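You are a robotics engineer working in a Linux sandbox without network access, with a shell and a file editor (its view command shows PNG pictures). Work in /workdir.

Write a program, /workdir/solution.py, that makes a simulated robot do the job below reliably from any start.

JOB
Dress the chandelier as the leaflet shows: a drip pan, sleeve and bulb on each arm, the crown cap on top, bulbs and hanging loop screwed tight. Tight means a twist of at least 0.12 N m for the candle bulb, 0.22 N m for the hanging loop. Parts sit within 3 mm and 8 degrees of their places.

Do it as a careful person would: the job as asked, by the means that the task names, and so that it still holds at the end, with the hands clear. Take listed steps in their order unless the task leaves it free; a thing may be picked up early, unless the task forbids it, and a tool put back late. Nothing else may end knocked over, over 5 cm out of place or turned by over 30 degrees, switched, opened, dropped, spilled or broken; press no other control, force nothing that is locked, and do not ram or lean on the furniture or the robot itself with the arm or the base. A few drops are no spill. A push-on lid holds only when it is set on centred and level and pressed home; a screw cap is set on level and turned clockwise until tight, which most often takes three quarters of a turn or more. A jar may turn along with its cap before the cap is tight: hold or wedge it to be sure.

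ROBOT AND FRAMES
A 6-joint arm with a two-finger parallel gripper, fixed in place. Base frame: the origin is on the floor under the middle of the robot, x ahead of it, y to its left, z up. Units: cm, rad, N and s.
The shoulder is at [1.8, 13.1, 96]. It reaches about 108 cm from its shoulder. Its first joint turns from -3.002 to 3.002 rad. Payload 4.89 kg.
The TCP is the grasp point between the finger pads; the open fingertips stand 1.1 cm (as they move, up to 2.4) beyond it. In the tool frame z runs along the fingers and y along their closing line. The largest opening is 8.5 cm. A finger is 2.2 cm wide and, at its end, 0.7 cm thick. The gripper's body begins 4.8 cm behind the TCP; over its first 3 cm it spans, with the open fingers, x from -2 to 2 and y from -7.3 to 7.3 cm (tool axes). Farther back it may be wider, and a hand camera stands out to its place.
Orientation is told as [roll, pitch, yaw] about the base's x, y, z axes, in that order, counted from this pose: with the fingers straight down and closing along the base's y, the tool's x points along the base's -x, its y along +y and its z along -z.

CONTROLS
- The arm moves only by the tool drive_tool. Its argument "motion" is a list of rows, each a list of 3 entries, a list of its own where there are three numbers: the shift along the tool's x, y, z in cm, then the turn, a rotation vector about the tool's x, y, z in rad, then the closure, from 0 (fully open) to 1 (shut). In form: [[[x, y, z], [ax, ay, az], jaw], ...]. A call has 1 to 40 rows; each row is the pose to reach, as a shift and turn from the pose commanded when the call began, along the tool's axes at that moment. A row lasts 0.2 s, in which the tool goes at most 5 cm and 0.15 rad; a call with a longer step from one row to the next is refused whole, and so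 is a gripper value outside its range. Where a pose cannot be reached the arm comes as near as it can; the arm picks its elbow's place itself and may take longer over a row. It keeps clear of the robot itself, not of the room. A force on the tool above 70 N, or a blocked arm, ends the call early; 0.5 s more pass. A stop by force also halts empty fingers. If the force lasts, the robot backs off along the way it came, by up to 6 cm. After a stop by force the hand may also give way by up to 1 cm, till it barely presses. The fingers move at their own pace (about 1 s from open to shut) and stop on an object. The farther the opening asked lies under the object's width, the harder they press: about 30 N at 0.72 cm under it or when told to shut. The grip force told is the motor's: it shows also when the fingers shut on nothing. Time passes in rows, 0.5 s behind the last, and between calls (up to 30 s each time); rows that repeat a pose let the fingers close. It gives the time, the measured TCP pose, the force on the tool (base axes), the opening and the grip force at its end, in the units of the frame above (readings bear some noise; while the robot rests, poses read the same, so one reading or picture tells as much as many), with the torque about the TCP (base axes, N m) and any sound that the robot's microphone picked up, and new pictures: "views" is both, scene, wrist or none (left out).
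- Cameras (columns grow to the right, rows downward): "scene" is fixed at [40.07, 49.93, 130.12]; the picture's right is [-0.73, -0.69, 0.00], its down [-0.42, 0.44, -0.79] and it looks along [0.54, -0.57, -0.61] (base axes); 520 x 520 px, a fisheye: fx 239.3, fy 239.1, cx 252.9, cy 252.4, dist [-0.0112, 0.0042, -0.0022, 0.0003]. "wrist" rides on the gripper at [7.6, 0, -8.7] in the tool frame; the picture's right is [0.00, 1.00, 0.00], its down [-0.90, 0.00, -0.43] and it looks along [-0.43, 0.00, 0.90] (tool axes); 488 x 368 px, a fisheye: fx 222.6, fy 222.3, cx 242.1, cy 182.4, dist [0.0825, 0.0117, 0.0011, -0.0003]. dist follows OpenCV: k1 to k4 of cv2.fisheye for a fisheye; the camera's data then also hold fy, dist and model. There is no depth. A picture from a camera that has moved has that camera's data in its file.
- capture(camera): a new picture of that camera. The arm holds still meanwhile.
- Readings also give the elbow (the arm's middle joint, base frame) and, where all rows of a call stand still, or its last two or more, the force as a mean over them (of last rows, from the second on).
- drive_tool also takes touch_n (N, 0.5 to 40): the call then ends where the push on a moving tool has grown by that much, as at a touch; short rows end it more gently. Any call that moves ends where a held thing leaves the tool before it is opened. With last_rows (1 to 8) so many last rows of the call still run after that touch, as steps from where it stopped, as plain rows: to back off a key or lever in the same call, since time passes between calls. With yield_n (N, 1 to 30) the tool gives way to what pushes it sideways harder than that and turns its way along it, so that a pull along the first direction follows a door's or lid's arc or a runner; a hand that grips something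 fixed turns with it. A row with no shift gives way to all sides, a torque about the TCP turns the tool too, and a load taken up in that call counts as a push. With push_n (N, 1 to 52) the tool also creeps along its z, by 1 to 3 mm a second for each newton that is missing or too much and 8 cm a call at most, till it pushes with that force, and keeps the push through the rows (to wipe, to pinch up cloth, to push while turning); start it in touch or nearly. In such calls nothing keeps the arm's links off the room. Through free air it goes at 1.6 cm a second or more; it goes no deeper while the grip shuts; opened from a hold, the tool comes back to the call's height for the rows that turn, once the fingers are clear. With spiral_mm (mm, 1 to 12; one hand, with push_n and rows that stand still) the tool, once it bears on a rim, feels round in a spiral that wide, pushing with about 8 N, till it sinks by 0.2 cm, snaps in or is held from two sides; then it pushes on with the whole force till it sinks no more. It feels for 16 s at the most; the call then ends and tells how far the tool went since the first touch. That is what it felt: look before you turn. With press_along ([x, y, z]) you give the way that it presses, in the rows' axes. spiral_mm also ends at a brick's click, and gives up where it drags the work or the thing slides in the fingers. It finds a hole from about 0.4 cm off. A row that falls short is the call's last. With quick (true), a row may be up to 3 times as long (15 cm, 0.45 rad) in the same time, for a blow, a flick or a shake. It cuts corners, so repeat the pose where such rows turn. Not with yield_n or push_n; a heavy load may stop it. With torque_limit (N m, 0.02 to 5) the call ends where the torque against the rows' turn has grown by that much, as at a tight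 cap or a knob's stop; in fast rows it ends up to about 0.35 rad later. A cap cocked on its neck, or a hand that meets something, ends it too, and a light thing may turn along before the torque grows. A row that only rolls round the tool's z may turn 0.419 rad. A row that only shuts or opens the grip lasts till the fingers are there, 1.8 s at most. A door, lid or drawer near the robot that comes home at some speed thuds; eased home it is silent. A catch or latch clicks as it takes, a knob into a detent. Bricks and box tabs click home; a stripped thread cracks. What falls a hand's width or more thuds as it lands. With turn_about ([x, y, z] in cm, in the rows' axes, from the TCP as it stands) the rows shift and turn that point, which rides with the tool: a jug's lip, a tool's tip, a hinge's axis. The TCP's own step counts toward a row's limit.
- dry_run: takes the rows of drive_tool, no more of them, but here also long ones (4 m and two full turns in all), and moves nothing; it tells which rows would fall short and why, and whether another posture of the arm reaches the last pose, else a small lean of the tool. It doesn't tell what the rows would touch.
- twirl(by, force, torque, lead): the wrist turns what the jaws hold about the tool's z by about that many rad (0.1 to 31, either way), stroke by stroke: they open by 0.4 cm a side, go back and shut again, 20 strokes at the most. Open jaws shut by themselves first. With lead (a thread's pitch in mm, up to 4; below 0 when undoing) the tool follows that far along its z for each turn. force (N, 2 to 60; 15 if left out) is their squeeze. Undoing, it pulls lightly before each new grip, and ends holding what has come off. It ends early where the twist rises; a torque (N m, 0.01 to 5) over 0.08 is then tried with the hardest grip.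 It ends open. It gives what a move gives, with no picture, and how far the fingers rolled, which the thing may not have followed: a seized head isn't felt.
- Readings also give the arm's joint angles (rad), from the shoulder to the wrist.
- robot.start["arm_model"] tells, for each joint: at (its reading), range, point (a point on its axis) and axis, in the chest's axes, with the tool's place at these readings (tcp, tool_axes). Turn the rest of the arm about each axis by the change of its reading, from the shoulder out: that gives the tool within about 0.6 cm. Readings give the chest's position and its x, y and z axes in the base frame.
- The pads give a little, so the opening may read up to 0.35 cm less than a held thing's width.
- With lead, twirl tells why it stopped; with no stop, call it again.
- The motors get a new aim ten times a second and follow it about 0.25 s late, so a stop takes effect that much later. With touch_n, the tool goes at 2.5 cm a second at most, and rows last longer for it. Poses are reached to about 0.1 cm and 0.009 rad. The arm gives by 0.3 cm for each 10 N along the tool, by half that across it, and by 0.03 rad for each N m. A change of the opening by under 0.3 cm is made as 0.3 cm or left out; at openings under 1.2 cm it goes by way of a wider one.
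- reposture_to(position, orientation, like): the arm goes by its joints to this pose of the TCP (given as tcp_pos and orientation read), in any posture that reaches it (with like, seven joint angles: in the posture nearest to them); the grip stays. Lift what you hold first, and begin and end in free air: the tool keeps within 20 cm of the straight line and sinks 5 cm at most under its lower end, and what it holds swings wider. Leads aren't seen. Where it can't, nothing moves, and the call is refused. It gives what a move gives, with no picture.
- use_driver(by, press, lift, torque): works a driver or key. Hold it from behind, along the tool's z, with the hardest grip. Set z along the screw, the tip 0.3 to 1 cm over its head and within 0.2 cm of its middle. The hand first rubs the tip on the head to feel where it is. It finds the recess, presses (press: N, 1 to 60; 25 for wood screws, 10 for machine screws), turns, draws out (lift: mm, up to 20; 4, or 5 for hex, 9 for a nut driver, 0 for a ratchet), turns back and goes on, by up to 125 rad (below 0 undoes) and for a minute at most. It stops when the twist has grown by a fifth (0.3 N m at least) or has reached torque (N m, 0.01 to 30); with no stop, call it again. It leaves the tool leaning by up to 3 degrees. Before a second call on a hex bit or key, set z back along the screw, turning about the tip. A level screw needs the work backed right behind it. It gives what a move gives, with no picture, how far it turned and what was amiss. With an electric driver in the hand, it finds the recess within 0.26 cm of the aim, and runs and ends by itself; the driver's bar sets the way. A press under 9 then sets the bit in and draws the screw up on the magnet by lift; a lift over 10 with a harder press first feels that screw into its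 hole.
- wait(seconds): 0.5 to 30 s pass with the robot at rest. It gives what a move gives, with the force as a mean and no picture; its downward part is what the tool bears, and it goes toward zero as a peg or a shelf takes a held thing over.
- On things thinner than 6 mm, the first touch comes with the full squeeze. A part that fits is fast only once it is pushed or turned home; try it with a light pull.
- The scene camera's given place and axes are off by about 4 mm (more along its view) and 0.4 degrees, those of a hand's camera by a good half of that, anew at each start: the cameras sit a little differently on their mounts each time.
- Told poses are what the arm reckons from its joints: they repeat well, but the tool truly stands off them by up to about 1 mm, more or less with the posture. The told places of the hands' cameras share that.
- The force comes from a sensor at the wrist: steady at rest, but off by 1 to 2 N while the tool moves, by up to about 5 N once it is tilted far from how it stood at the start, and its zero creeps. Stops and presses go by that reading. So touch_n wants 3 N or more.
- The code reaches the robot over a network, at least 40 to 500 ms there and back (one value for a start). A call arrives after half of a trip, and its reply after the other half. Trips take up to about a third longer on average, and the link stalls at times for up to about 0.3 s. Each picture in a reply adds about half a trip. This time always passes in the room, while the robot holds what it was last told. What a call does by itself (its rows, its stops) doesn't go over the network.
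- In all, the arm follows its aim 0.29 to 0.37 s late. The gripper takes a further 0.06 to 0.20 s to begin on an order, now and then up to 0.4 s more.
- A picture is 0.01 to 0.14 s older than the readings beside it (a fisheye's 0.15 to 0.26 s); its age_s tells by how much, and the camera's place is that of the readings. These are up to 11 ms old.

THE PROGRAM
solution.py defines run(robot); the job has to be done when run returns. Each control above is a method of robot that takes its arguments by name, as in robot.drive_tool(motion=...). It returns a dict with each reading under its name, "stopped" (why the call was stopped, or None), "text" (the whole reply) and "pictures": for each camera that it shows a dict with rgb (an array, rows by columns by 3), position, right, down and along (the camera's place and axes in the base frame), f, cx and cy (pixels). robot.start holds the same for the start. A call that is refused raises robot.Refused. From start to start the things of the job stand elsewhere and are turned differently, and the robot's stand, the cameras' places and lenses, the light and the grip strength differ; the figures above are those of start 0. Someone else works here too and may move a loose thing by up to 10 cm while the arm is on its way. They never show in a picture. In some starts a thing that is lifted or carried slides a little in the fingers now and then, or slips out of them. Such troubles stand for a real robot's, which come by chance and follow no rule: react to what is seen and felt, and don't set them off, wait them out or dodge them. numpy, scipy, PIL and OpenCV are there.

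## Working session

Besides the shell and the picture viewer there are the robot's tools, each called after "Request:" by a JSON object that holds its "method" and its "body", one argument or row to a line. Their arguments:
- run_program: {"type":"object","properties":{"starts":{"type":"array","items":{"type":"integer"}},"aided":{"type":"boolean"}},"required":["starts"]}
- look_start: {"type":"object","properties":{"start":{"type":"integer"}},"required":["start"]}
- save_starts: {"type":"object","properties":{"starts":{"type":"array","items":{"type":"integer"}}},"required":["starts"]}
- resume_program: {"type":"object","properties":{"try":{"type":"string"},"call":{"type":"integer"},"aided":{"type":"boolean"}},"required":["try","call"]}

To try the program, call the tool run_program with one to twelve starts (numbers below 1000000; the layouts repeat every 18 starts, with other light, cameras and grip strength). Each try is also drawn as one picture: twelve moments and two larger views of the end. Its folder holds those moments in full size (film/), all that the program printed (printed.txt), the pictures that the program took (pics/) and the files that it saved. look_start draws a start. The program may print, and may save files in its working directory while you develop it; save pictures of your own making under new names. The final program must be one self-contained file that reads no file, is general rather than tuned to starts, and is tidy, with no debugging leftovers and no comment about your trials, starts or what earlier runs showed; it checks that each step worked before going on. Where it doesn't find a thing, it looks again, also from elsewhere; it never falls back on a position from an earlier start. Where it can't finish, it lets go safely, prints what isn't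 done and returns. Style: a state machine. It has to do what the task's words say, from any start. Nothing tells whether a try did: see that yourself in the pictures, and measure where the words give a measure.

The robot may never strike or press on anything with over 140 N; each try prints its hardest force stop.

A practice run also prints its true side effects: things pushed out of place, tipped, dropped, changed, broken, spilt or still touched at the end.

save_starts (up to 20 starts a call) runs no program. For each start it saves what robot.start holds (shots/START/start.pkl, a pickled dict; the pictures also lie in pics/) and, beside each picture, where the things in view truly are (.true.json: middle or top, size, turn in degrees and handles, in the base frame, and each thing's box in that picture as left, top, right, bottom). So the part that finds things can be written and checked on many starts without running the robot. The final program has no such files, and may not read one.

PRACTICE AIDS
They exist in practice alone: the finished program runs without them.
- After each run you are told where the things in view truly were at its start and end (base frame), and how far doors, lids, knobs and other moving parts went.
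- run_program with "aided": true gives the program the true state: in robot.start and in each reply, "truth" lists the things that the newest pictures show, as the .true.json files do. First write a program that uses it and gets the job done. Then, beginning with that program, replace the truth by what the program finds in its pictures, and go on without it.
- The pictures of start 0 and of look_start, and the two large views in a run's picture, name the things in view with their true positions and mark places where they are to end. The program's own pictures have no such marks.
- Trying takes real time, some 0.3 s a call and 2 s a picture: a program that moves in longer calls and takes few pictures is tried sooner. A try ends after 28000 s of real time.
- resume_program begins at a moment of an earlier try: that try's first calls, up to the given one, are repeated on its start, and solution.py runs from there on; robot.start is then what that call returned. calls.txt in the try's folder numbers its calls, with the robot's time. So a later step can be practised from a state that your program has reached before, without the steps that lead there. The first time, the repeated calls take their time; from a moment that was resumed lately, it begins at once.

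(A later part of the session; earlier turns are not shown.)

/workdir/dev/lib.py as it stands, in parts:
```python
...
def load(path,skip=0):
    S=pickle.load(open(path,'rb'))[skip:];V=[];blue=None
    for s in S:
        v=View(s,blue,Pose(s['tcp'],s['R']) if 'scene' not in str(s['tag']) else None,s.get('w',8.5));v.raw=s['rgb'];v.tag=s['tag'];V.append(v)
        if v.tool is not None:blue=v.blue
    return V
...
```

```bash
cd /workdir && ls runs/033_start104/pics/*.png | tail -40 | xargs -n1 basename | tr '\n' ' '; echo; cat runs/033_start104/pics/785_wrist.json; echo; ls runs/033_start104/film; python3 - <<'E'
import glob, json, numpy as np, cv2
fs=sorted(glob.glob('runs/033_start104/pics/*_wrist.png'))
def proj(c,p):
    d=np.array(p)-np.array(c['position'])
    x,y,z=d@np.array(c['right']),d@np.array(c['down']),d@np.array(c['along'])
    r=np.hypot(x,y); th=np.arctan2(r,z); k=c['dist']
    td=th*(1+k[0]*th**2+k[1]*th**4+k[2]*th**6+k[3]*th**8)
    return c['cx']+c['f']*td*x/r, c['cy']+c.get('fy',c['f'])*td*y/r, np.linalg.norm(d)
for f in fs[-70:]:
    c=json.load(open(f[:-4]+'.json'))
    try:
        print(f[-13:], np.round(proj(c,[96.4,-29.9,86.7]),0), np.round(c['position'],0))
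    except Exception as e: print(e, c.keys()); break
E
```

```text
395_wrist.png 401_wrist.png 407_wrist.png 413_wrist.png 416_wrist.png 477_wrist.png 483_wrist.png 485_wrist.png 493_wrist.png 499_wrist.png 507_wrist.png 509_wrist.png 573_wrist.png 580_wrist.png 582_wrist.png 587_wrist.png 593_wrist.png 599_wrist.png 601_wrist.png 708_wrist.png 713_wrist.png 715_wrist.png 722_wrist.png 730_wrist.png 733_wrist.png 735_wrist.png 741_wrist.png 743_wrist.png 745_wrist.png 747_wrist.png 749_wrist.png 751_wrist.png 754_wrist.png 758_wrist.png 760_wrist.png 767_wrist.png 775_wrist.png 783_wrist.png 785_wrist.png 881_wrist.png 
{"position": [92.92, -23.97, 113.62], "right": [-0.5451, -0.8384, 0.0005], "down": [-0.7579, 0.493, 0.4272], "along": [-0.3584, 0.2324, -0.9042], "f": 222.6, "cx": 242.1, "cy": 182.4, "fy": 222.3, "dist": [0.0825, 0.0117, 0.0011, -0.0003], "model": "fisheye", "age_s": 0.162}
00_0s.png
01_72s.png
02_139s.png
03_245s.png
04_398s.png
05_614s.png
06_952s.png
07_1181s.png
08_1469s.png
09_1812s.png
10_2236s.png
11_2671s.png
181_wrist.png [380. 270.  28.] [ 98.  -9. 105.]
188_wrist.png [388. 307.  28.] [100.  -7. 102.]
194_wrist.png [-69.  42.  27.] [84. -7. 95.]
196_wrist.png [-191.   53.   25.] [83. -9. 87.]
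204_wrist.png [243. 168.  19.] [ 97. -30. 106.]
211_wrist.png [243. 206.  16.] [ 99. -30. 102.]
217_wrist.png [244. 285.  40.] [96. 10. 86.]
219_wrist.png [245. 313.  36.] [96.  6. 81.]
228_wrist.png [ 38. 108.  26.] [ 75. -38. 100.]
236_wrist.png [ 66. 186.  28.] [ 74. -45.  95.]
242_wrist.png [441. 240.  30.] [92. -1. 89.]
244_wrist.png [475. 310.  28.] [91. -3. 81.]
252_wrist.png [-18. 111.  33.] [ 70. -15. 100.]
260_wrist.png [ 11. 182.  34.] [ 65. -20.  95.]
264_wrist.png [394. 261.  32.] [ 70. -12.  88.]
266_wrist.png [398. 310.  32.] [ 70. -12.  81.]
274_wrist.png [216. 180.  31.] [ 95.  -2. 100.]
281_wrist.png [220. 226.  36.] [94.  5. 95.]
287_wrist.png [-193. -757.   26.] [82. -8. 89.]
289_wrist.png [-435. -680.   26.] [82. -8. 83.]
295_wrist.png [243.  49.  16.] [ 89. -34. 100.]
303_wrist.png [243. 158.  18.] [ 84. -37.  96.]
307_wrist.png [369. 391.  19.] [ 79. -35.  93.]
309_wrist.png [405. 489.  18.] [ 79. -35.  87.]
318_wrist.png [287.  86.  36.] [73. -3. 92.]
324_wrist.png [279. 103.  44.] [69.  4. 90.]
333_wrist.png [ -8. 108.  32.] [ 73. -17. 105.]
335_wrist.png [ 340. -136.   27.] [ 83. -14. 105.]
387_wrist.png [ 79. -35.  32.] [ 78. -17. 110.]
392_wrist.png [513.  34.  32.] [ 65. -24.  94.]
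395_wrist.png [574.   8.  30.] [ 67. -22.  88.]
401_wrist.png [30. 94. 26.] [ 75. -39.  98.]
407_wrist.png [ 76. 130.  30.] [ 74. -46.  98.]
413_wrist.png [128. 271.  31.] [ 72. -35. 105.]
416_wrist.png [79. 15. 23.] [ 82. -35. 105.]
477_wrist.png [111.  25.  28.] [ 82. -35. 110.]
483_wrist.png [245.  26.  14.] [ 88. -37.  95.]
485_wrist.png [257. -54.   6.] [ 92. -34.  89.]
493_wrist.png [215. 152.  32.] [95. -1. 99.]
499_wrist.png [221. 168.  38.] [93.  6. 98.]
507_wrist.png [ 96. 215.  30.] [ 88.  -5. 102.]
509_wrist.png [ 87. -95.  19.] [ 92. -19. 102.]
573_wrist.png [135. 210.  35.] [ 87.  -3. 107.]
580_wrist.png [-57. 476.  31.] [ 82. -56.  94.]
582_wrist.png [-115.  539.   32.] [ 83. -58.  88.]
587_wrist.png [240.  28.  15.] [ 87. -30.  98.]
593_wrist.png [240.  65.  21.] [ 81. -30. 101.]
599_wrist.png [241. 137.  18.] [ 87. -24. 101.]
601_wrist.png [244. 136.  18.] [ 87. -36. 101.]
708_wrist.png [242. 128.  23.] [ 85. -37. 105.]
713_wrist.png [534.  17.  27.] [ 72. -28.  97.]
715_wrist.png [710.  16.  24.] [ 73. -26.  86.]
722_wrist.png [154.  79.  31.] [ 86. -22. 115.]
730_wrist.png [153.  99.  31.] [ 86. -25. 115.]
733_wrist.png [-143.  287.   63.] [70. 27. 94.]
735_wrist.png [-169.  315.   63.] [68. 27. 88.]
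741_wrist.png [-55. 121.  76.] [ 66.  32. 118.]
743_wrist.png [  3. 181.  61.] [ 72.  16. 118.]
745_wrist.png [ 89. 227.  49.] [ 74.   0. 118.]
747_wrist.png [203. 252.  42.] [ 72. -16. 118.]
749_wrist.png [327. 246.  44.] [ 66. -32. 118.]
751_wrist.png [433. 211.  53.] [ 57. -45. 118.]
754_wrist.png [120. 315.  64.] [ 50.   0. 119.]
758_wrist.png [109. 540.  66.] [72. 31. 94.]
760_wrist.png [100. 580.  68.] [71. 33. 88.]
767_wrist.png [95. -7. 23.] [ 79. -21.  98.]
775_wrist.png [137.  49.  28.] [ 71. -23.  95.]
783_wrist.png [134. 123.  30.] [ 83. -26. 114.]
785_wrist.png [270.  29.  28.] [ 93. -24. 114.]
881_wrist.png [314. 212.  33.] [ 87. -12. 113.]
```

```bash
cd /workdir && python3 - <<'E'
import cv2, numpy as np
ims=[cv2.imread(f'runs/033_start104/pics/{n}_wrist.png') for n in ('587','593','708','730')]
o=np.vstack([np.hstack(ims[:2]),np.hstack(ims[2:])])
cv2.imwrite('/tmp/s104.png',cv2.resize(o,None,fx=1.4,fy=1.4,interpolation=cv2.INTER_CUBIC))
E
ls runs/033_start103/pics/*.png | tail -130 | xargs -n1 basename | tr '\n' ' '
```

```text
548_wrist.png 550_wrist.png 553_wrist.png 555_wrist.png 559_wrist.png 562_wrist.png 568_wrist.png 574_wrist.png 581_wrist.png 583_wrist.png 645_wrist.png 649_wrist.png 652_wrist.png 658_wrist.png 665_wrist.png 669_wrist.png 671_wrist.png 679_wrist.png 687_wrist.png 691_wrist.png 693_wrist.png 695_wrist.png 698_wrist.png 701_wrist.png 704_wrist.png 706_wrist.png 708_wrist.png 710_wrist.png 712_wrist.png 715_wrist.png 717_wrist.png 719_wrist.png 723_wrist.png 725_wrist.png 727_wrist.png 729_wrist.png 731_wrist.png 733_wrist.png 735_wrist.png 737_wrist.png 739_wrist.png 741_wrist.png 744_wrist.png 746_wrist.png 748_wrist.png 750_wrist.png 752_wrist.png 754_wrist.png 756_wrist.png 758_wrist.png 760_wrist.png 765_wrist.png 768_wrist.png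 771_wrist.png 774_wrist.png 777_wrist.png 780_wrist.png 782_wrist.png 784_wrist.png 787_wrist.png 789_wrist.png 791_wrist.png 794_wrist.png 796_wrist.png 798_wrist.png 800_wrist.png 806_wrist.png 808_wrist.png 819_wrist.png 821_wrist.png 823_wrist.png 825_wrist.png 827_wrist.png 830_wrist.png 832_wrist.png 834_wrist.png 837_wrist.png 839_wrist.png 841_wrist.png 843_wrist.png 850_wrist.png 852_wrist.png 863_wrist.png 865_wrist.png 867_wrist.png 869_wrist.png 871_wrist.png 874_wrist.png 876_wrist.png 878_wrist.png 881_wrist.png 883_wrist.png 885_wrist.png 887_wrist.png 893_wrist.png 895_wrist.png 907_wrist.png 909_wrist.png 911_wrist.png 913_wrist.png 915_wrist.png 918_wrist.png 920_wrist.png 922_wrist.png 924_wrist.png 926_wrist.png 928_wrist.png 930_wrist.png 934_wrist.png 936_wrist.png 947_wrist.png 949_wrist.png 951_wrist.png 953_wrist.png 955_wrist.png 958_wrist.png 960_wrist.png 963_wrist.png 966_wrist.png 968_wrist.png 970_wrist.png 972_wrist.png 976_wrist.png 977_wrist.png 980_wrist.png 982_wrist.png 984_wrist.png 986_wrist.png 991_wrist.png 993_wrist.png 
```

View /tmp/s104.png

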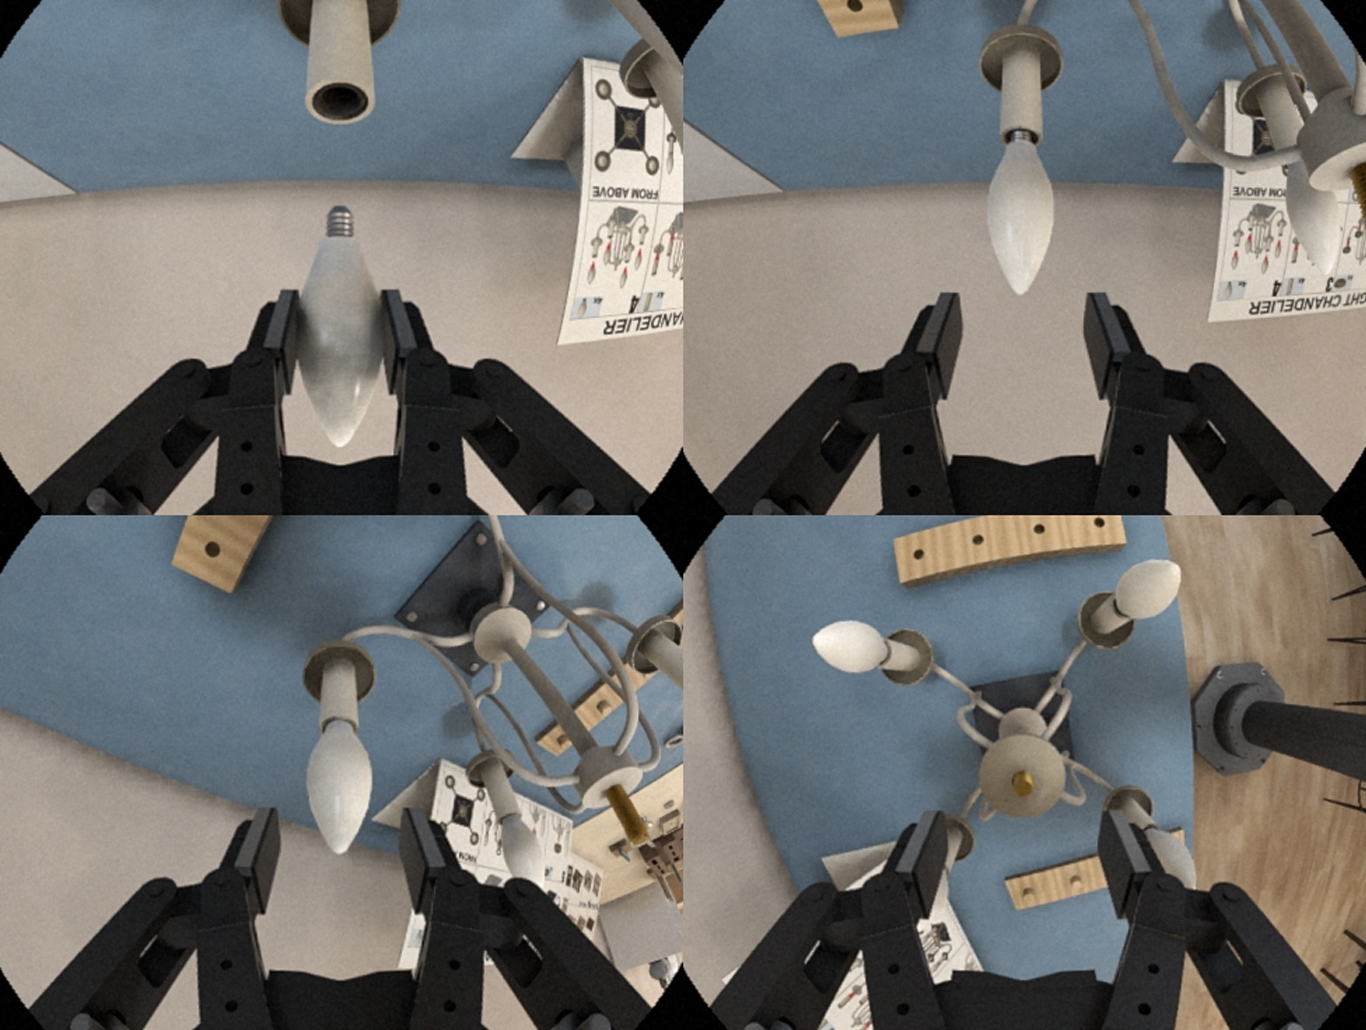

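```bash
cd /workdir && ls -tr runs/033_start103/pics/*.png | xargs -n1 basename | sed 's/_wrist.png//' | tr '\n' ' '; echo; awk '{print $1,$2,$4}' runs/033_start103/calls.txt | sed -n '640,1296p' | awk '$3!="drive_tool"' | tr '\n' ';' | cut -c1-6000
```

```text
993 991 986 984 982 980 977 976 972 970 968 966 963 960 958 955 953 951 949 947 936 934 930 928 926 924 922 920 918 915 913 911 909 907 895 893 887 885 883 881 878 876 874 871 869 867 865 863 852 850 843 841 839 837 834 832 830 827 825 823 821 819 808 806 800 798 796 794 791 789 787 784 782 780 777 774 771 768 765 760 758 756 754 752 750 748 746 744 741 739 737 735 733 731 729 727 725 723 719 717 715 712 710 708 706 704 701 698 695 693 691 687 679 671 669 665 658 652 649 645 583 581 574 568 562 559 555 553 550 548 546 543 541 539 537 535 533 531 527 521 469 467 461 454 447 445 440 389 386 377 371 363 361 357 304 302 295 289 282 280 275 267 261 258 253 245 240 238 231 224 217 215 210 203 196 194 188 181 173 171 164 156 148 146 141 1370 133 1276 1274 1267 1260 125 1256 1254 1247 1244 1241 123 1238 1235 1232 1229 1227 1225 1223 1221 1219 1217 1215 1213 1211 1209 1207 1205 1203 1201 1199 1197 1194 1192 1190 1188 1185 1183 1181 117 1179 1177 1169 1167 1162 1160 1158 1156 1153 1152 1148 1146 1144 1142 1139 1137 1135 1132 1129 1127 1125 1123 1113 1111 1106 1104 1102 1100 109 1095 1094 1089 1087 1085 1083 1080 1078 1076 1073 1071 1069 1067 1065 1054 1052 104 1046 1044 1042 1040 1035 1034 102 1028 1026 1024 1022 1019 1016 1014 1011 1009 1007 1005 1003 094 080 078 071 055 053 048 045 042 039 035 032 028 025 023 020 018 015 013 009 006 004 000 000_scene.png 
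640 2147.0 capture;642 2149.8 capture;644 2152.6 capture;646 2155.4 capture;648 2158.2 capture;651 2170.6 capture;653 2174.2 capture;655 2177.8 capture;658 2188.2 capture;660 2191.0 capture;662 2193.8 capture;664 2199.6 capture;666 2204.2 capture;668 2211.8 capture;670 2215.0 capture;672 2222.4 capture;674 2225.4 capture;676 2233.2 capture;679 2247.8 capture;681 2256.2 capture;683 2263.8 capture;685 2266.8 capture;687 2274.6 capture;689 2277.8 capture;691 2285.8 capture;693 2288.8 capture;695 2297.0 capture;699 2312.8 capture;702 2323.5 capture;705 2332.5 capture;708 2342.6 capture;711 2355.6 capture;714 2377.8 capture;716 2380.8 capture;718 2383.8 capture;721 2395.4 capture;723 2399.0 capture;725 2402.6 capture;728 2412.7 capture;730 2415.7 capture;732 2418.7 capture;734 2424.7 capture;739 2462.0 capture;741 2466.2 capture;752 2496.6 capture;754 2499.4 capture;756 2502.2 capture;758 2505.0 capture;760 2507.8 capture;763 2520.2 capture;765 2523.8 capture;767 2527.4 capture;770 2537.8 capture;772 2540.6 capture;774 2543.4 capture;776 2549.2 capture;782 2575.4 capture;784 2580.0 capture;795 2614.3 capture;797 2617.1 capture;799 2619.9 capture;801 2622.7 capture;803 2625.6 capture;806 2638.0 capture;808 2641.6 capture;810 2645.2 capture;813 2655.6 capture;815 2658.4 capture;817 2661.2 capture;819 2667.0 capture;825 2687.4 capture;827 2691.9 capture;838 2720.1 capture;840 2722.9 capture;842 2725.6 capture;844 2728.4 capture;846 2731.2 capture;849 2744.7 capture;851 2748.3 capture;853 2751.9 capture;855 2760.7 capture;857 2763.5 capture;859 2766.3 capture;861 2772.1 capture;865 2786.8 capture;867 2791.6 capture;878 2818.6 capture;880 2821.4 capture;882 2824.3 capture;884 2827.1 capture;886 2829.8 capture;889 2842.3 capture;891 2846.1 capture;893 2849.7 capture;896 2860.1 capture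;898 2862.9 capture;900 2867.1 capture;902 2869.9 capture;906 2887.0 capture;907 2887.4 capture;910 2898.4 capture;912 2907.1 capture;914 2912.5 capture;916 2920.6 capture;921 2937.9 capture;923 2943.7 capture;933 2969.2 capture;935 2972.0 capture;937 2974.8 capture;939 2977.5 capture;941 2980.4 capture;944 2992.8 capture;946 2996.5 capture;948 3000.1 capture;951 3010.4 capture;953 3013.2 capture;955 3016.1 capture;957 3021.9 capture;963 3050.7 capture;964 3051.0 capture;969 3074.4 capture;971 3083.0 capture;973 3088.4 capture;975 3096.7 capture;981 3122.5 capture;983 3127.3 capture;993 3161.6 capture;995 3164.4 capture;997 3167.2 capture;999 3170.0 capture;1001 3172.8 capture;1004 3185.2 capture;1006 3188.8 capture;1008 3192.4 capture;1011 3202.9 capture;1013 3205.7 capture;1015 3208.7 capture;1017 3214.5 capture;1022 3233.1 capture;1023 3233.4 capture;1028 3250.3 capture;1030 3258.9 capture;1032 3264.3 capture;1034 3272.5 capture;1039 3287.8 capture;1041 3292.4 capture;1051 3317.1 capture;1053 3320.0 capture;1055 3322.7 capture;1057 3325.6 capture;1059 3328.4 capture;1062 3340.8 capture;1064 3344.4 capture;1066 3348.0 capture;1069 3358.4 capture;1071 3361.2 capture;1073 3364.1 capture;1075 3369.9 capture;1079 3386.8 capture;1080 3387.2 capture;1083 3399.2 capture;1085 3407.8 capture;1087 3413.2 capture;1089 3421.4 capture;1094 3435.9 capture;1096 3440.7 capture;1104 3462.5 capture;1106 3465.2 capture;1108 3468.0 capture;1110 3470.8 capture;1112 3473.6 capture;1115 3487.1 capture;1117 3490.8 capture;1119 3494.3 capture;1121 3503.0 capture;1123 3505.8 capture;1125 3510.0 capture;1127 3512.8 capture;1129 3521.4 capture;1131 3529.6 capture;1133 3532.6 capture;1135 3540.8 capture;1137 3544.1 capture;1139 3552.1 capture;1141 3555.0 capture;1143 3562.6 capture;1145 3565.8 capture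;1147 3573.2 capture;1149 3576.2 capture;1151 3583.6 capture;1153 3586.8 capture;1155 3594.4 capture;1158 3612.1 capture;1161 3627.5 capture;1164 3638.1 capture;1167 3647.4 capture;1170 3657.5 capture;1173 3670.5 capture;1179 3705.0 capture;1181 3710.2 capture;1185 3717.7 capture;1192 3733.9 capture;1199 3759.4 capture;1201 3764.6 capture;1293 4147.1 capture;
```

View /workdir/runs/033_start103/film.png

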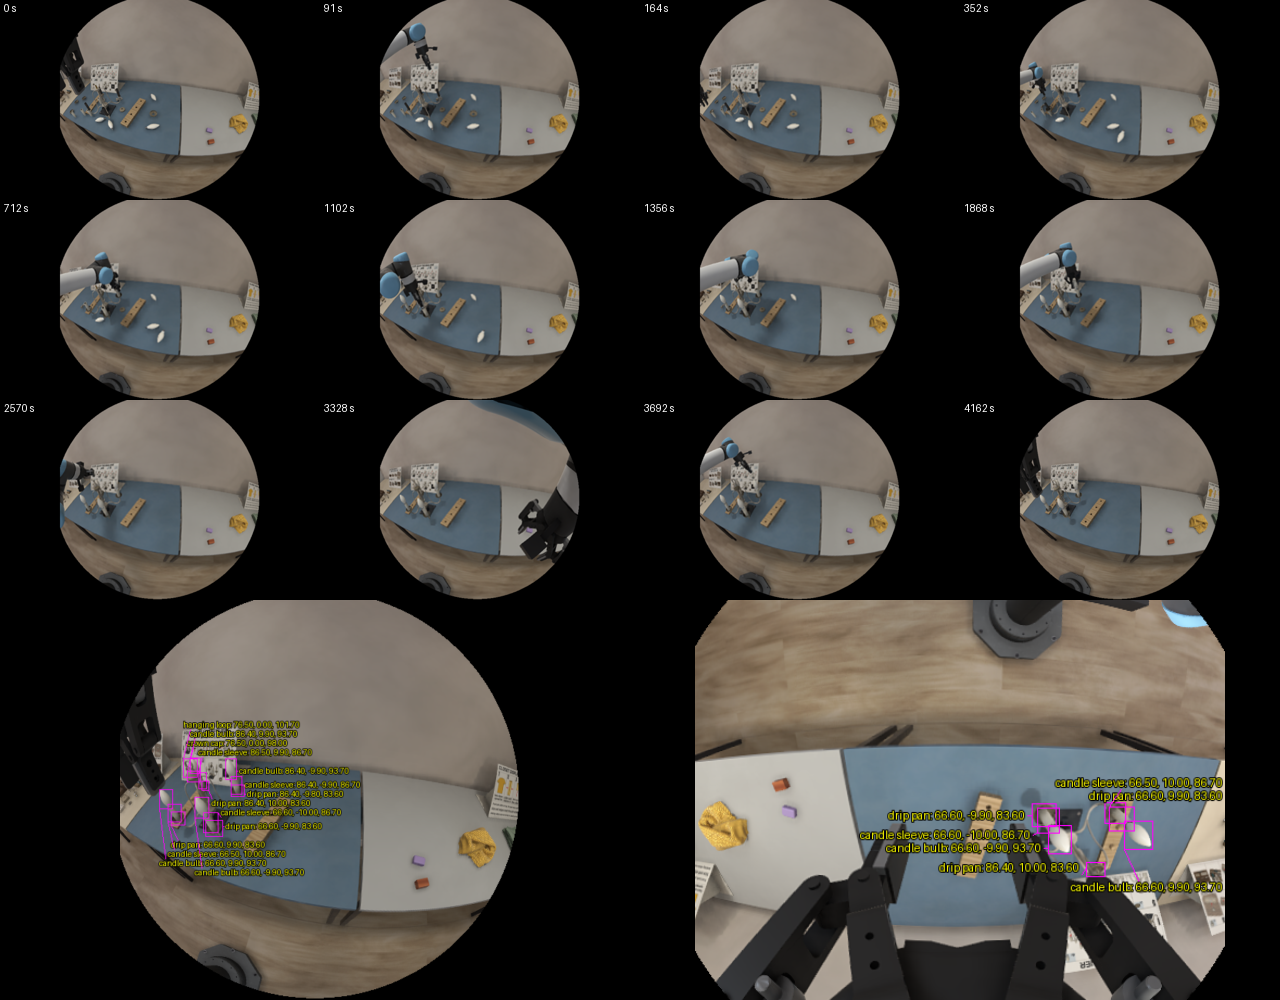

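```bash
cd /workdir && awk '{print $1,$2,$4}' runs/033_start103/calls.txt | sed -n '560,645p' | awk '$3!="drive_tool"' | tr '\n' ';'; python3 - <<'E'
import cv2, numpy as np
def sheet(names,out,cols=4):
    ims=[]
    for n in names:
        im=cv2.imread(f'/workdir/runs/033_start103/pics/{n}_wrist.png')
        cv2.putText(im,str(n),(200,360),0,0.8,(0,255,255),2)
        ims.append(im)
    while len(ims)%cols: ims.append(np.zeros_like(ims[0]))
    o=np.vstack([np.hstack(ims[i:i+cols]) for i in range(0,len(ims),cols)])
    cv2.imwrite(out,o)
sheet([665,669,671,679,687,691,693,695,698,701,704,706],'/tmp/a.png')
sheet([800,806,808,850,852,893,895,934,936,976,977,991],'/tmp/b.png')
E
```

```text
583 1951.7 capture;587 1964.3 capture;589 1969.1 capture;595 1987.7 capture;602 2003.0 capture;606 2015.6 capture;608 2020.8 capture;616 2050.3 capture;623 2080.2 capture;627 2099.2 capture;629 2106.2 capture;631 2112.0 capture;634 2128.3 capture;637 2139.1 capture;640 2147.0 capture;642 2149.8 capture;644 2152.6 capture;
```

View /tmp/a.png

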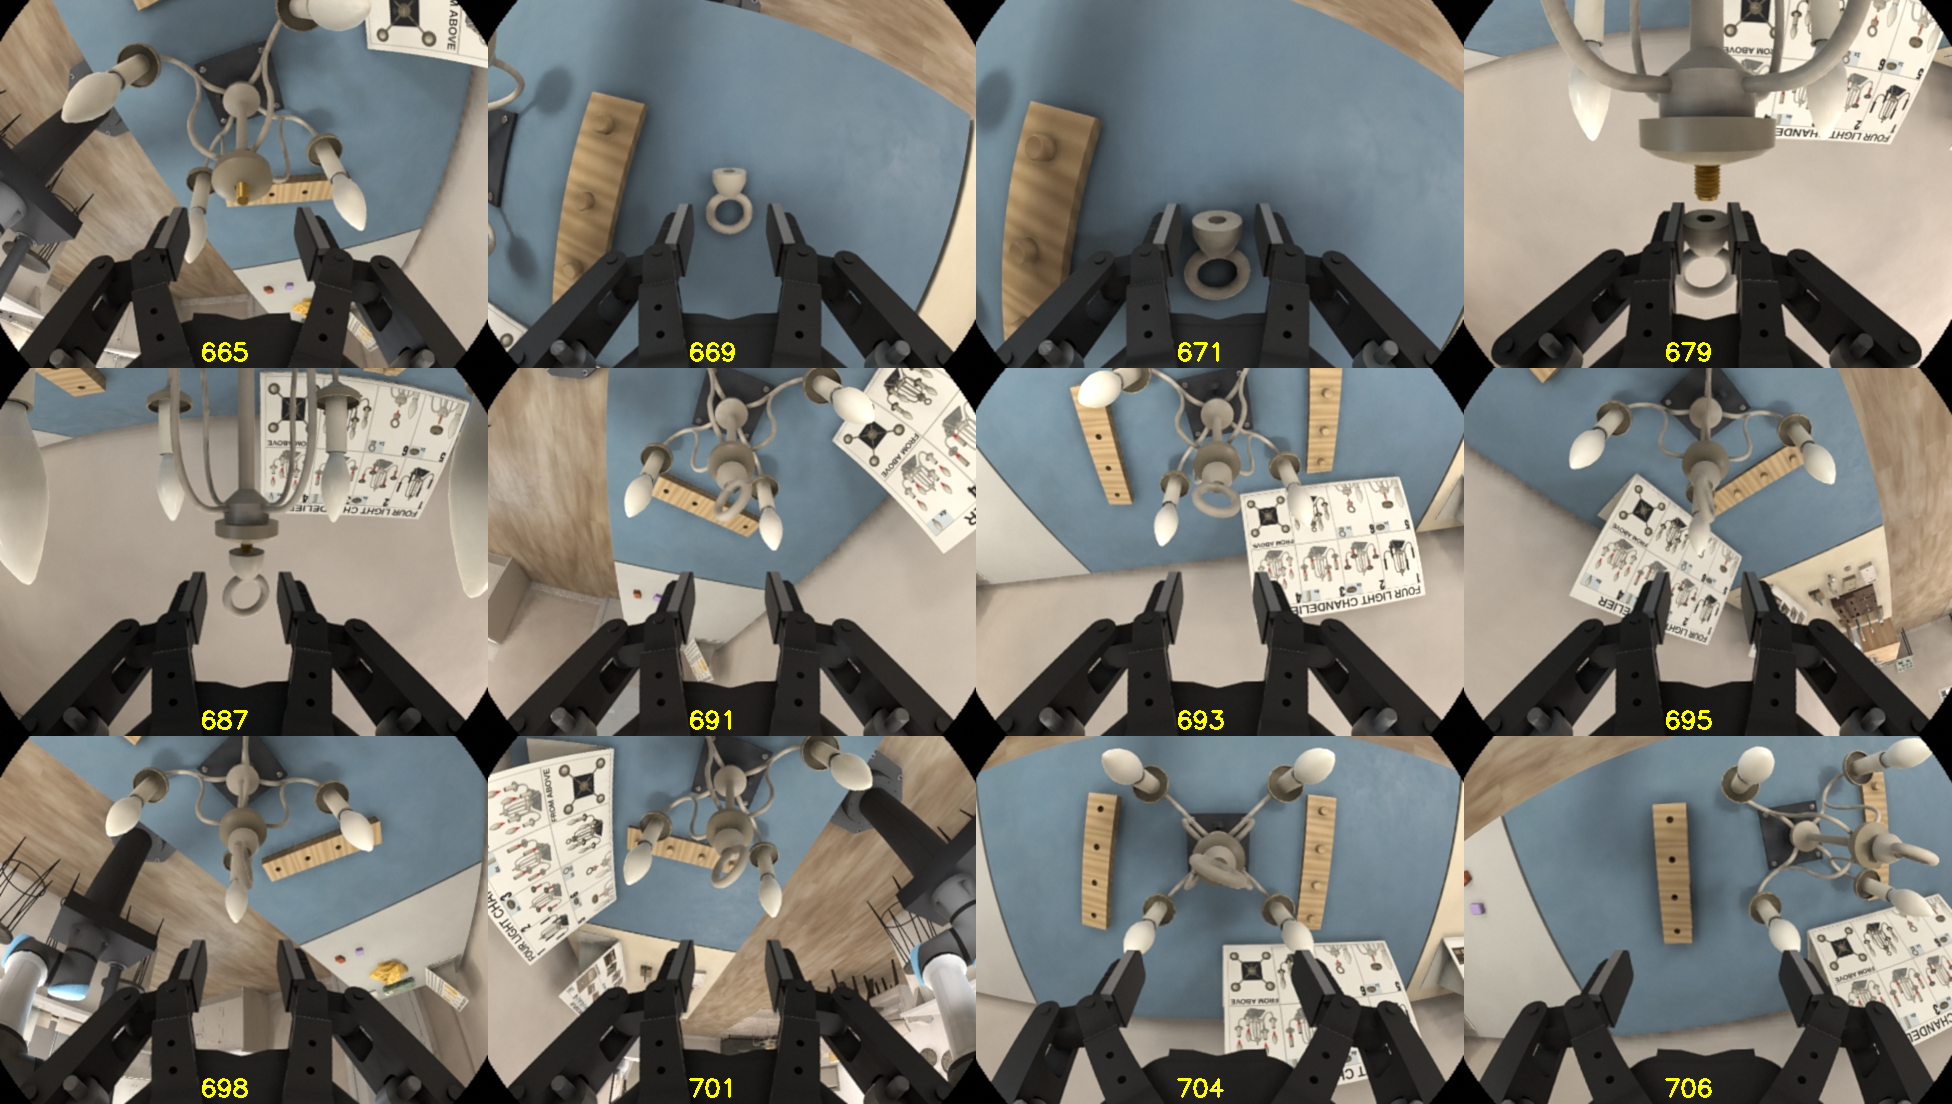

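View /tmp/b.png

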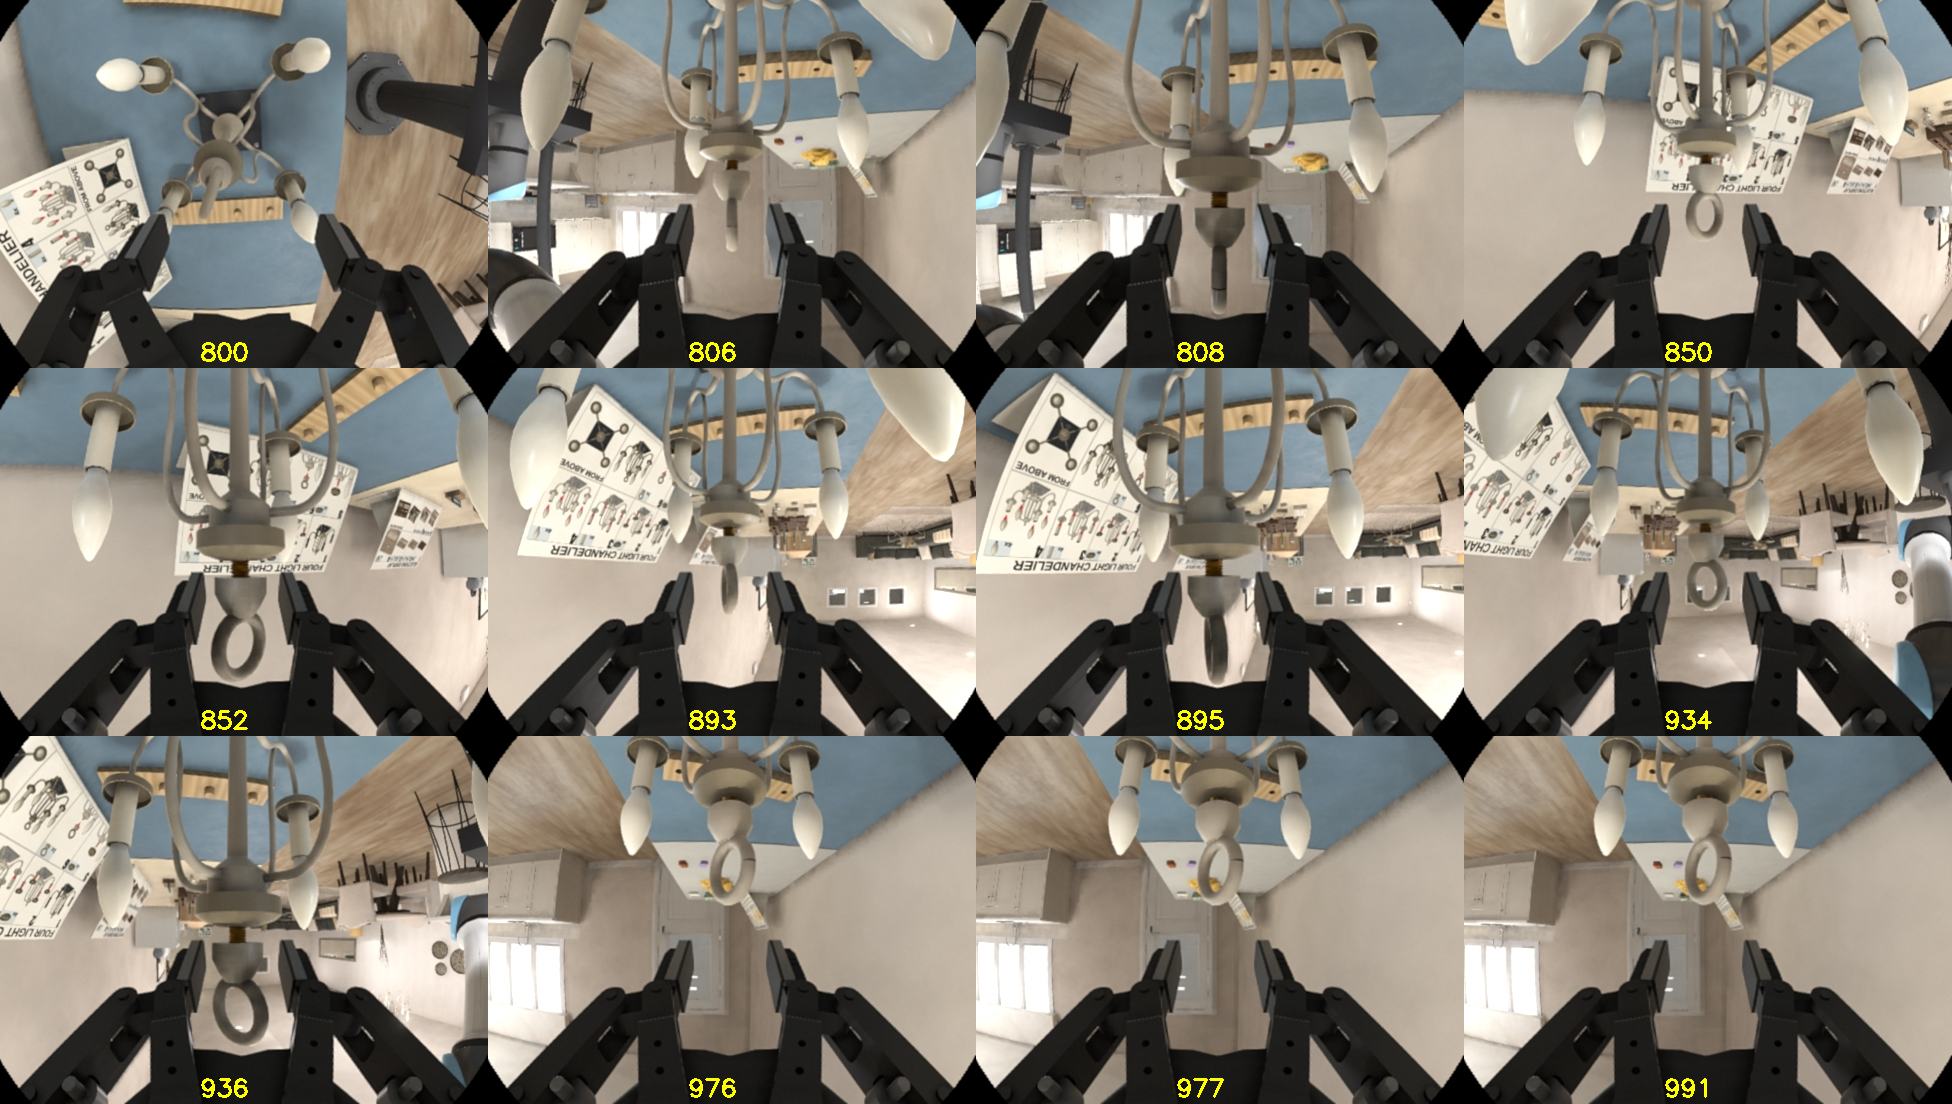

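```bash
cd /workdir/dev && ls src && wc -l src/*.py && grep -n "^def \|^class \|    def " src/*.py | cut -c1-150
```

```text
10_head.py
20_hand.py
30_shapes.py
40_view.py
50_world.py
55_plan.py
60_arm.py
70_job.py
  178 src/10_head.py
   40 src/20_hand.py
  153 src/30_shapes.py
  225 src/40_view.py
  219 src/50_world.py
  402 src/55_plan.py
   74 src/60_arm.py
  448 src/70_job.py
 1739 total
src/10_head.py:24:def unit(v):
src/10_head.py:28:def heading(angle):
src/10_head.py:32:def bearing(v):
src/10_head.py:36:def turn(vector):
src/10_head.py:40:def turn_of(matrix):
src/10_head.py:44:def axes(z, x):
src/10_head.py:51:def shortest_turn(a, b):
src/10_head.py:58:def hand_axes(azimuth, tilt=0., roll=0.):
src/10_head.py:64:class Pose(namedtuple('Pose', 'p R')):
src/10_head.py:68:    def stack(poses):
src/10_head.py:71:    def at(self, index):
src/10_head.py:74:    def __mul__(self, other):
src/10_head.py:77:    def inverse(self):
src/10_head.py:80:    def apply(self, points):
src/10_head.py:83:    def moved(self, shift):
src/10_head.py:87:    def turned(self, rotation, about):
src/10_head.py:90:    def blend(self, other, share):
src/10_head.py:93:    def gap(self, other):
src/10_head.py:98:def along(poses, step, angle):
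src/10_head.py:108:class Kinematics:
src/10_head.py:116:    def __init__(self, start):
src/10_head.py:122:        def across(v):
src/10_head.py:130:    def chain(self, q):
src/10_head.py:136:        def lean(a):
src/10_head.py:152:    def solve(self, poses):
src/10_head.py:173:    def outward(self, point):
src/20_hand.py:7:def fingertip(opening):
src/20_hand.py:12:def hand_boxes(opening):
src/20_hand.py:29:def hand_gap(poses, opening, spheres):
src/30_shapes.py:3:def lathe(*profile, at=(0, 0)):
src/30_shapes.py:9:def corners(low, high):
src/30_shapes.py:13:def hoop(radius, z, size, n):
src/30_shapes.py:18:def beads(*path):
src/30_shapes.py:25:def slab(length, width, top, size):
src/30_shapes.py:31:def placed(pose, spheres):
src/30_shapes.py:35:def fourfold(spheres):
src/30_shapes.py:42:class Shape:
src/30_shapes.py:52:def upside_down(height):
src/30_shapes.py:56:def lying(middle, height, droop=0.):
src/30_shapes.py:113:def station(height, tilt=0.):
src/40_view.py:18:class Edges(namedtuple('Edges', 'points normals offset good seen')):
src/40_view.py:21:    def slope(self, centre, frame):
src/40_view.py:26:class View:
src/40_view.py:29:    def __init__(self, picture, blue=None, tool=None, opening=OPEN):
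src/40_view.py:51:    def table_colour(rgb, known):
src/40_view.py:61:    def share(self, colour):
src/40_view.py:69:    def pixels(self, points):
src/40_view.py:77:    def sample(image, pixels):
src/40_view.py:80:    def clear_of(self, spheres):
src/40_view.py:88:    def outline(self, shape, pose):
src/40_view.py:108:    def edges(self, shape, pose, mask, span, contrast=None):
src/40_view.py:129:def settle(found, slopes, span, spread, change):
src/40_view.py:140:def fit(shape, pose, views, masks=None, spread=ON_TABLE, frame=np.eye(3), spans=SPANS, contrast=None):
src/40_view.py:153:def calibrate(pose, views):
src/40_view.py:167:def fit_in_hand(shape, pose, view, margin):
src/40_view.py:172:    def loosely(start, spans):
src/40_view.py:175:    def merit(found):
src/40_view.py:185:def level_grid(low, high, cell):
src/40_view.py:190:class Plan:
src/40_view.py:193:    def __init__(self, views, masks, low, high, cell):
src/40_view.py:197:    def layer(self, z, colour):
src/40_view.py:206:    def search(self, shape, rest, z, yaws, floor, count, inside=None, colour=None):
src/50_world.py:3:class Thing:
src/50_world.py:6:    def __init__(self, shape, pose):
src/50_world.py:12:    def spheres(self):
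src/50_world.py:16:    def middle(self):
src/50_world.py:20:    def lowest(self):
src/50_world.py:24:    def upturned(self):
src/50_world.py:28:    def leaning(self):
src/50_world.py:34:def reversed_pose(shape, pose):
src/50_world.py:40:def touching(a, b):
src/50_world.py:45:def largest_patch(cells, grain):
src/50_world.py:52:class World:
src/50_world.py:58:    def __init__(self):
src/50_world.py:64:    def failures(self, thing):
src/50_world.py:67:    def things(self, *without):
src/50_world.py:70:    def spheres(self, *without):
src/50_world.py:73:    def posts(self, shape):
src/50_world.py:79:    def masks(self, views, things):
src/50_world.py:85:    def sight(self, view, target, *without):
src/50_world.py:93:    def on_table(self, points, margin=0.):
src/50_world.py:96:    def ground(self, point):
src/50_world.py:103:    def find_chandelier(self, views):
src/50_world.py:112:    def find_furnishings(self, views):
src/50_world.py:135:    def measure(shape, pose, views, masks, spans=SPANS):
src/50_world.py:148:    def measure_leaning(shape, pose, views, masks):
src/50_world.py:150:        def loosely(start, spans):
src/50_world.py:159:    def measure_nearby(self, thing, view):
src/50_world.py:173:    def measure_on_post(self, thing, views, highest=0.):
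src/50_world.py:184:    def find_parts(self, views, leaning):
src/50_world.py:204:        def vacant(shape, found):
src/55_plan.py:3:class Space:
src/55_plan.py:7:    def __init__(self, kinematics, world, *without):
src/55_plan.py:13:    def to_walls(self, points):
src/55_plan.py:20:    def to_things(self, points, reach):
src/55_plan.py:24:    def clearance(self, poses, opening, load=None):
src/55_plan.py:49:    def way_out(self, pose, opening, load=None):
src/55_plan.py:68:    def wriggle(self, pose, opening, load, need):
src/55_plan.py:89:    def straightened(self, path, opening, load):
src/55_plan.py:93:        def roomy(i, k):
src/55_plan.py:101:    def leg(self, a, b):
src/55_plan.py:106:    def route(self, start, goal, opening, load=None):
src/55_plan.py:113:        def free(poses):
src/55_plan.py:119:        def passable(one, other):
src/55_plan.py:123:        def highest(tree):
src/55_plan.py:127:        def branches(tree, end, first):
src/55_plan.py:158:class Planner:
src/55_plan.py:162:    def __init__(self, kinematics, world):
src/55_plan.py:165:    def space(self, *without):
src/55_plan.py:168:    def strain(self, poses, clearance):
src/55_plan.py:179:    def grip_poses(thing, part, grip, ways):
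src/55_plan.py:197:    def picks(self, thing, grips, rounds):
src/55_plan.py:206:        def room(poses, width, gap):
src/55_plan.py:224:    def with_ways(self, pick, goal):
src/55_plan.py:235:    def deliveries(self, thing, held, width):
src/55_plan.py:255:    def set_downs(self, thing, held, width):
src/55_plan.py:289:    def fetch(self, thing, aside=False, grips=None):
src/55_plan.py:315:    def blockers(self, thing):
src/55_plan.py:328:    def shoves(self, thing):
src/55_plan.py:346:    def pull(self, thing, points, sleeve, held):
src/55_plan.py:367:    def tow(self, thing):
src/55_plan.py:378:    def arc(self, thing):
src/55_plan.py:394:    def outlook(self, thing):
src/60_arm.py:3:class Mishap(Exception):
src/60_arm.py:7:class Arm:
src/60_arm.py:10:    def __init__(self, robot):
src/60_arm.py:16:    def read(self, reply):
src/60_arm.py:23:    def send(self, poses, **limits):
src/60_arm.py:37:    def anchor(self):
src/60_arm.py:41:    def follow(self, poses, step=4.5, angle=.14, **limits):
src/60_arm.py:51:    def creep(self, poses, step=.4, touch=8):
src/60_arm.py:55:    def feel(self):
src/60_arm.py:61:    def twist(self, axis, readings=1):
src/60_arm.py:70:    def jaws(self, opening):
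src/70_job.py:3:class Job:
src/70_job.py:10:    def __init__(self, robot):
src/70_job.py:24:    def run(self):
src/70_job.py:44:    def look(self):
src/70_job.py:49:    def situation(self):
src/70_job.py:55:    def withdraw(self, planned=None):
src/70_job.py:63:    def travel(self, goal):
src/70_job.py:73:    def sweep(self, rings):
src/70_job.py:92:    def circle(self, target, swivels, tilt, places):
src/70_job.py:100:    def sight_part(self):
src/70_job.py:108:    def has_grip(self, width):
src/70_job.py:111:    def let_go(self):
src/70_job.py:116:    def swing(self, notch):
src/70_job.py:125:    def survey(self):
src/70_job.py:151:    def choose(self):
src/70_job.py:165:        def blockers(things):
src/70_job.py:178:    def approach(self):
src/70_job.py:199:    def study(self):
src/70_job.py:213:    def grip(self):
src/70_job.py:246:    def tow(self):
src/70_job.py:260:    def carry(self):
src/70_job.py:273:    def set_down(self):
src/70_job.py:289:    def align(self):
src/70_job.py:312:    def insert(self):
src/70_job.py:318:        def excess():
src/70_job.py:338:    def check(self):
src/70_job.py:359:    def embrace(self):
src/70_job.py:384:    def stroke(self):
src/70_job.py:419:    def recover(self):
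src/70_job.py:434:    def finish(self):
src/70_job.py:447:def run(robot):
```

```bash
cd /workdir/dev; cat build.sh; cat ed.py
```

```text
#!/bin/bash
cd /workdir/dev
python3 - "$@" <<'P'
import glob,sys
s='\n\n\n'.join(open(f).read().strip('\n') for f in sorted(glob.glob('src/*.py')))+'\n'
if len(sys.argv)>1:s+=open('patch.py').read()+f'PATIENCE = {sys.argv[1]}\n'
open('../solution.py','w').write(s);compile(s,'s','exec');print(s.count('\n'),'lines')
P
def sub(f,a,b,all=False):
    f='/workdir/dev/'+f;s=open(f).read();assert a in s,(f,a[:80]);assert all or s.count(a)==1,(f,'many',a[:80]);open(f,'w').write(s.replace(a,b))
def between(f,a,b,new):
    f='/workdir/dev/'+f;s=open(f).read();i=s.index(a);j=s.index(b,i+1) if b else len(s);open(f,'w').write(s[:i]+new+s[j:])
```

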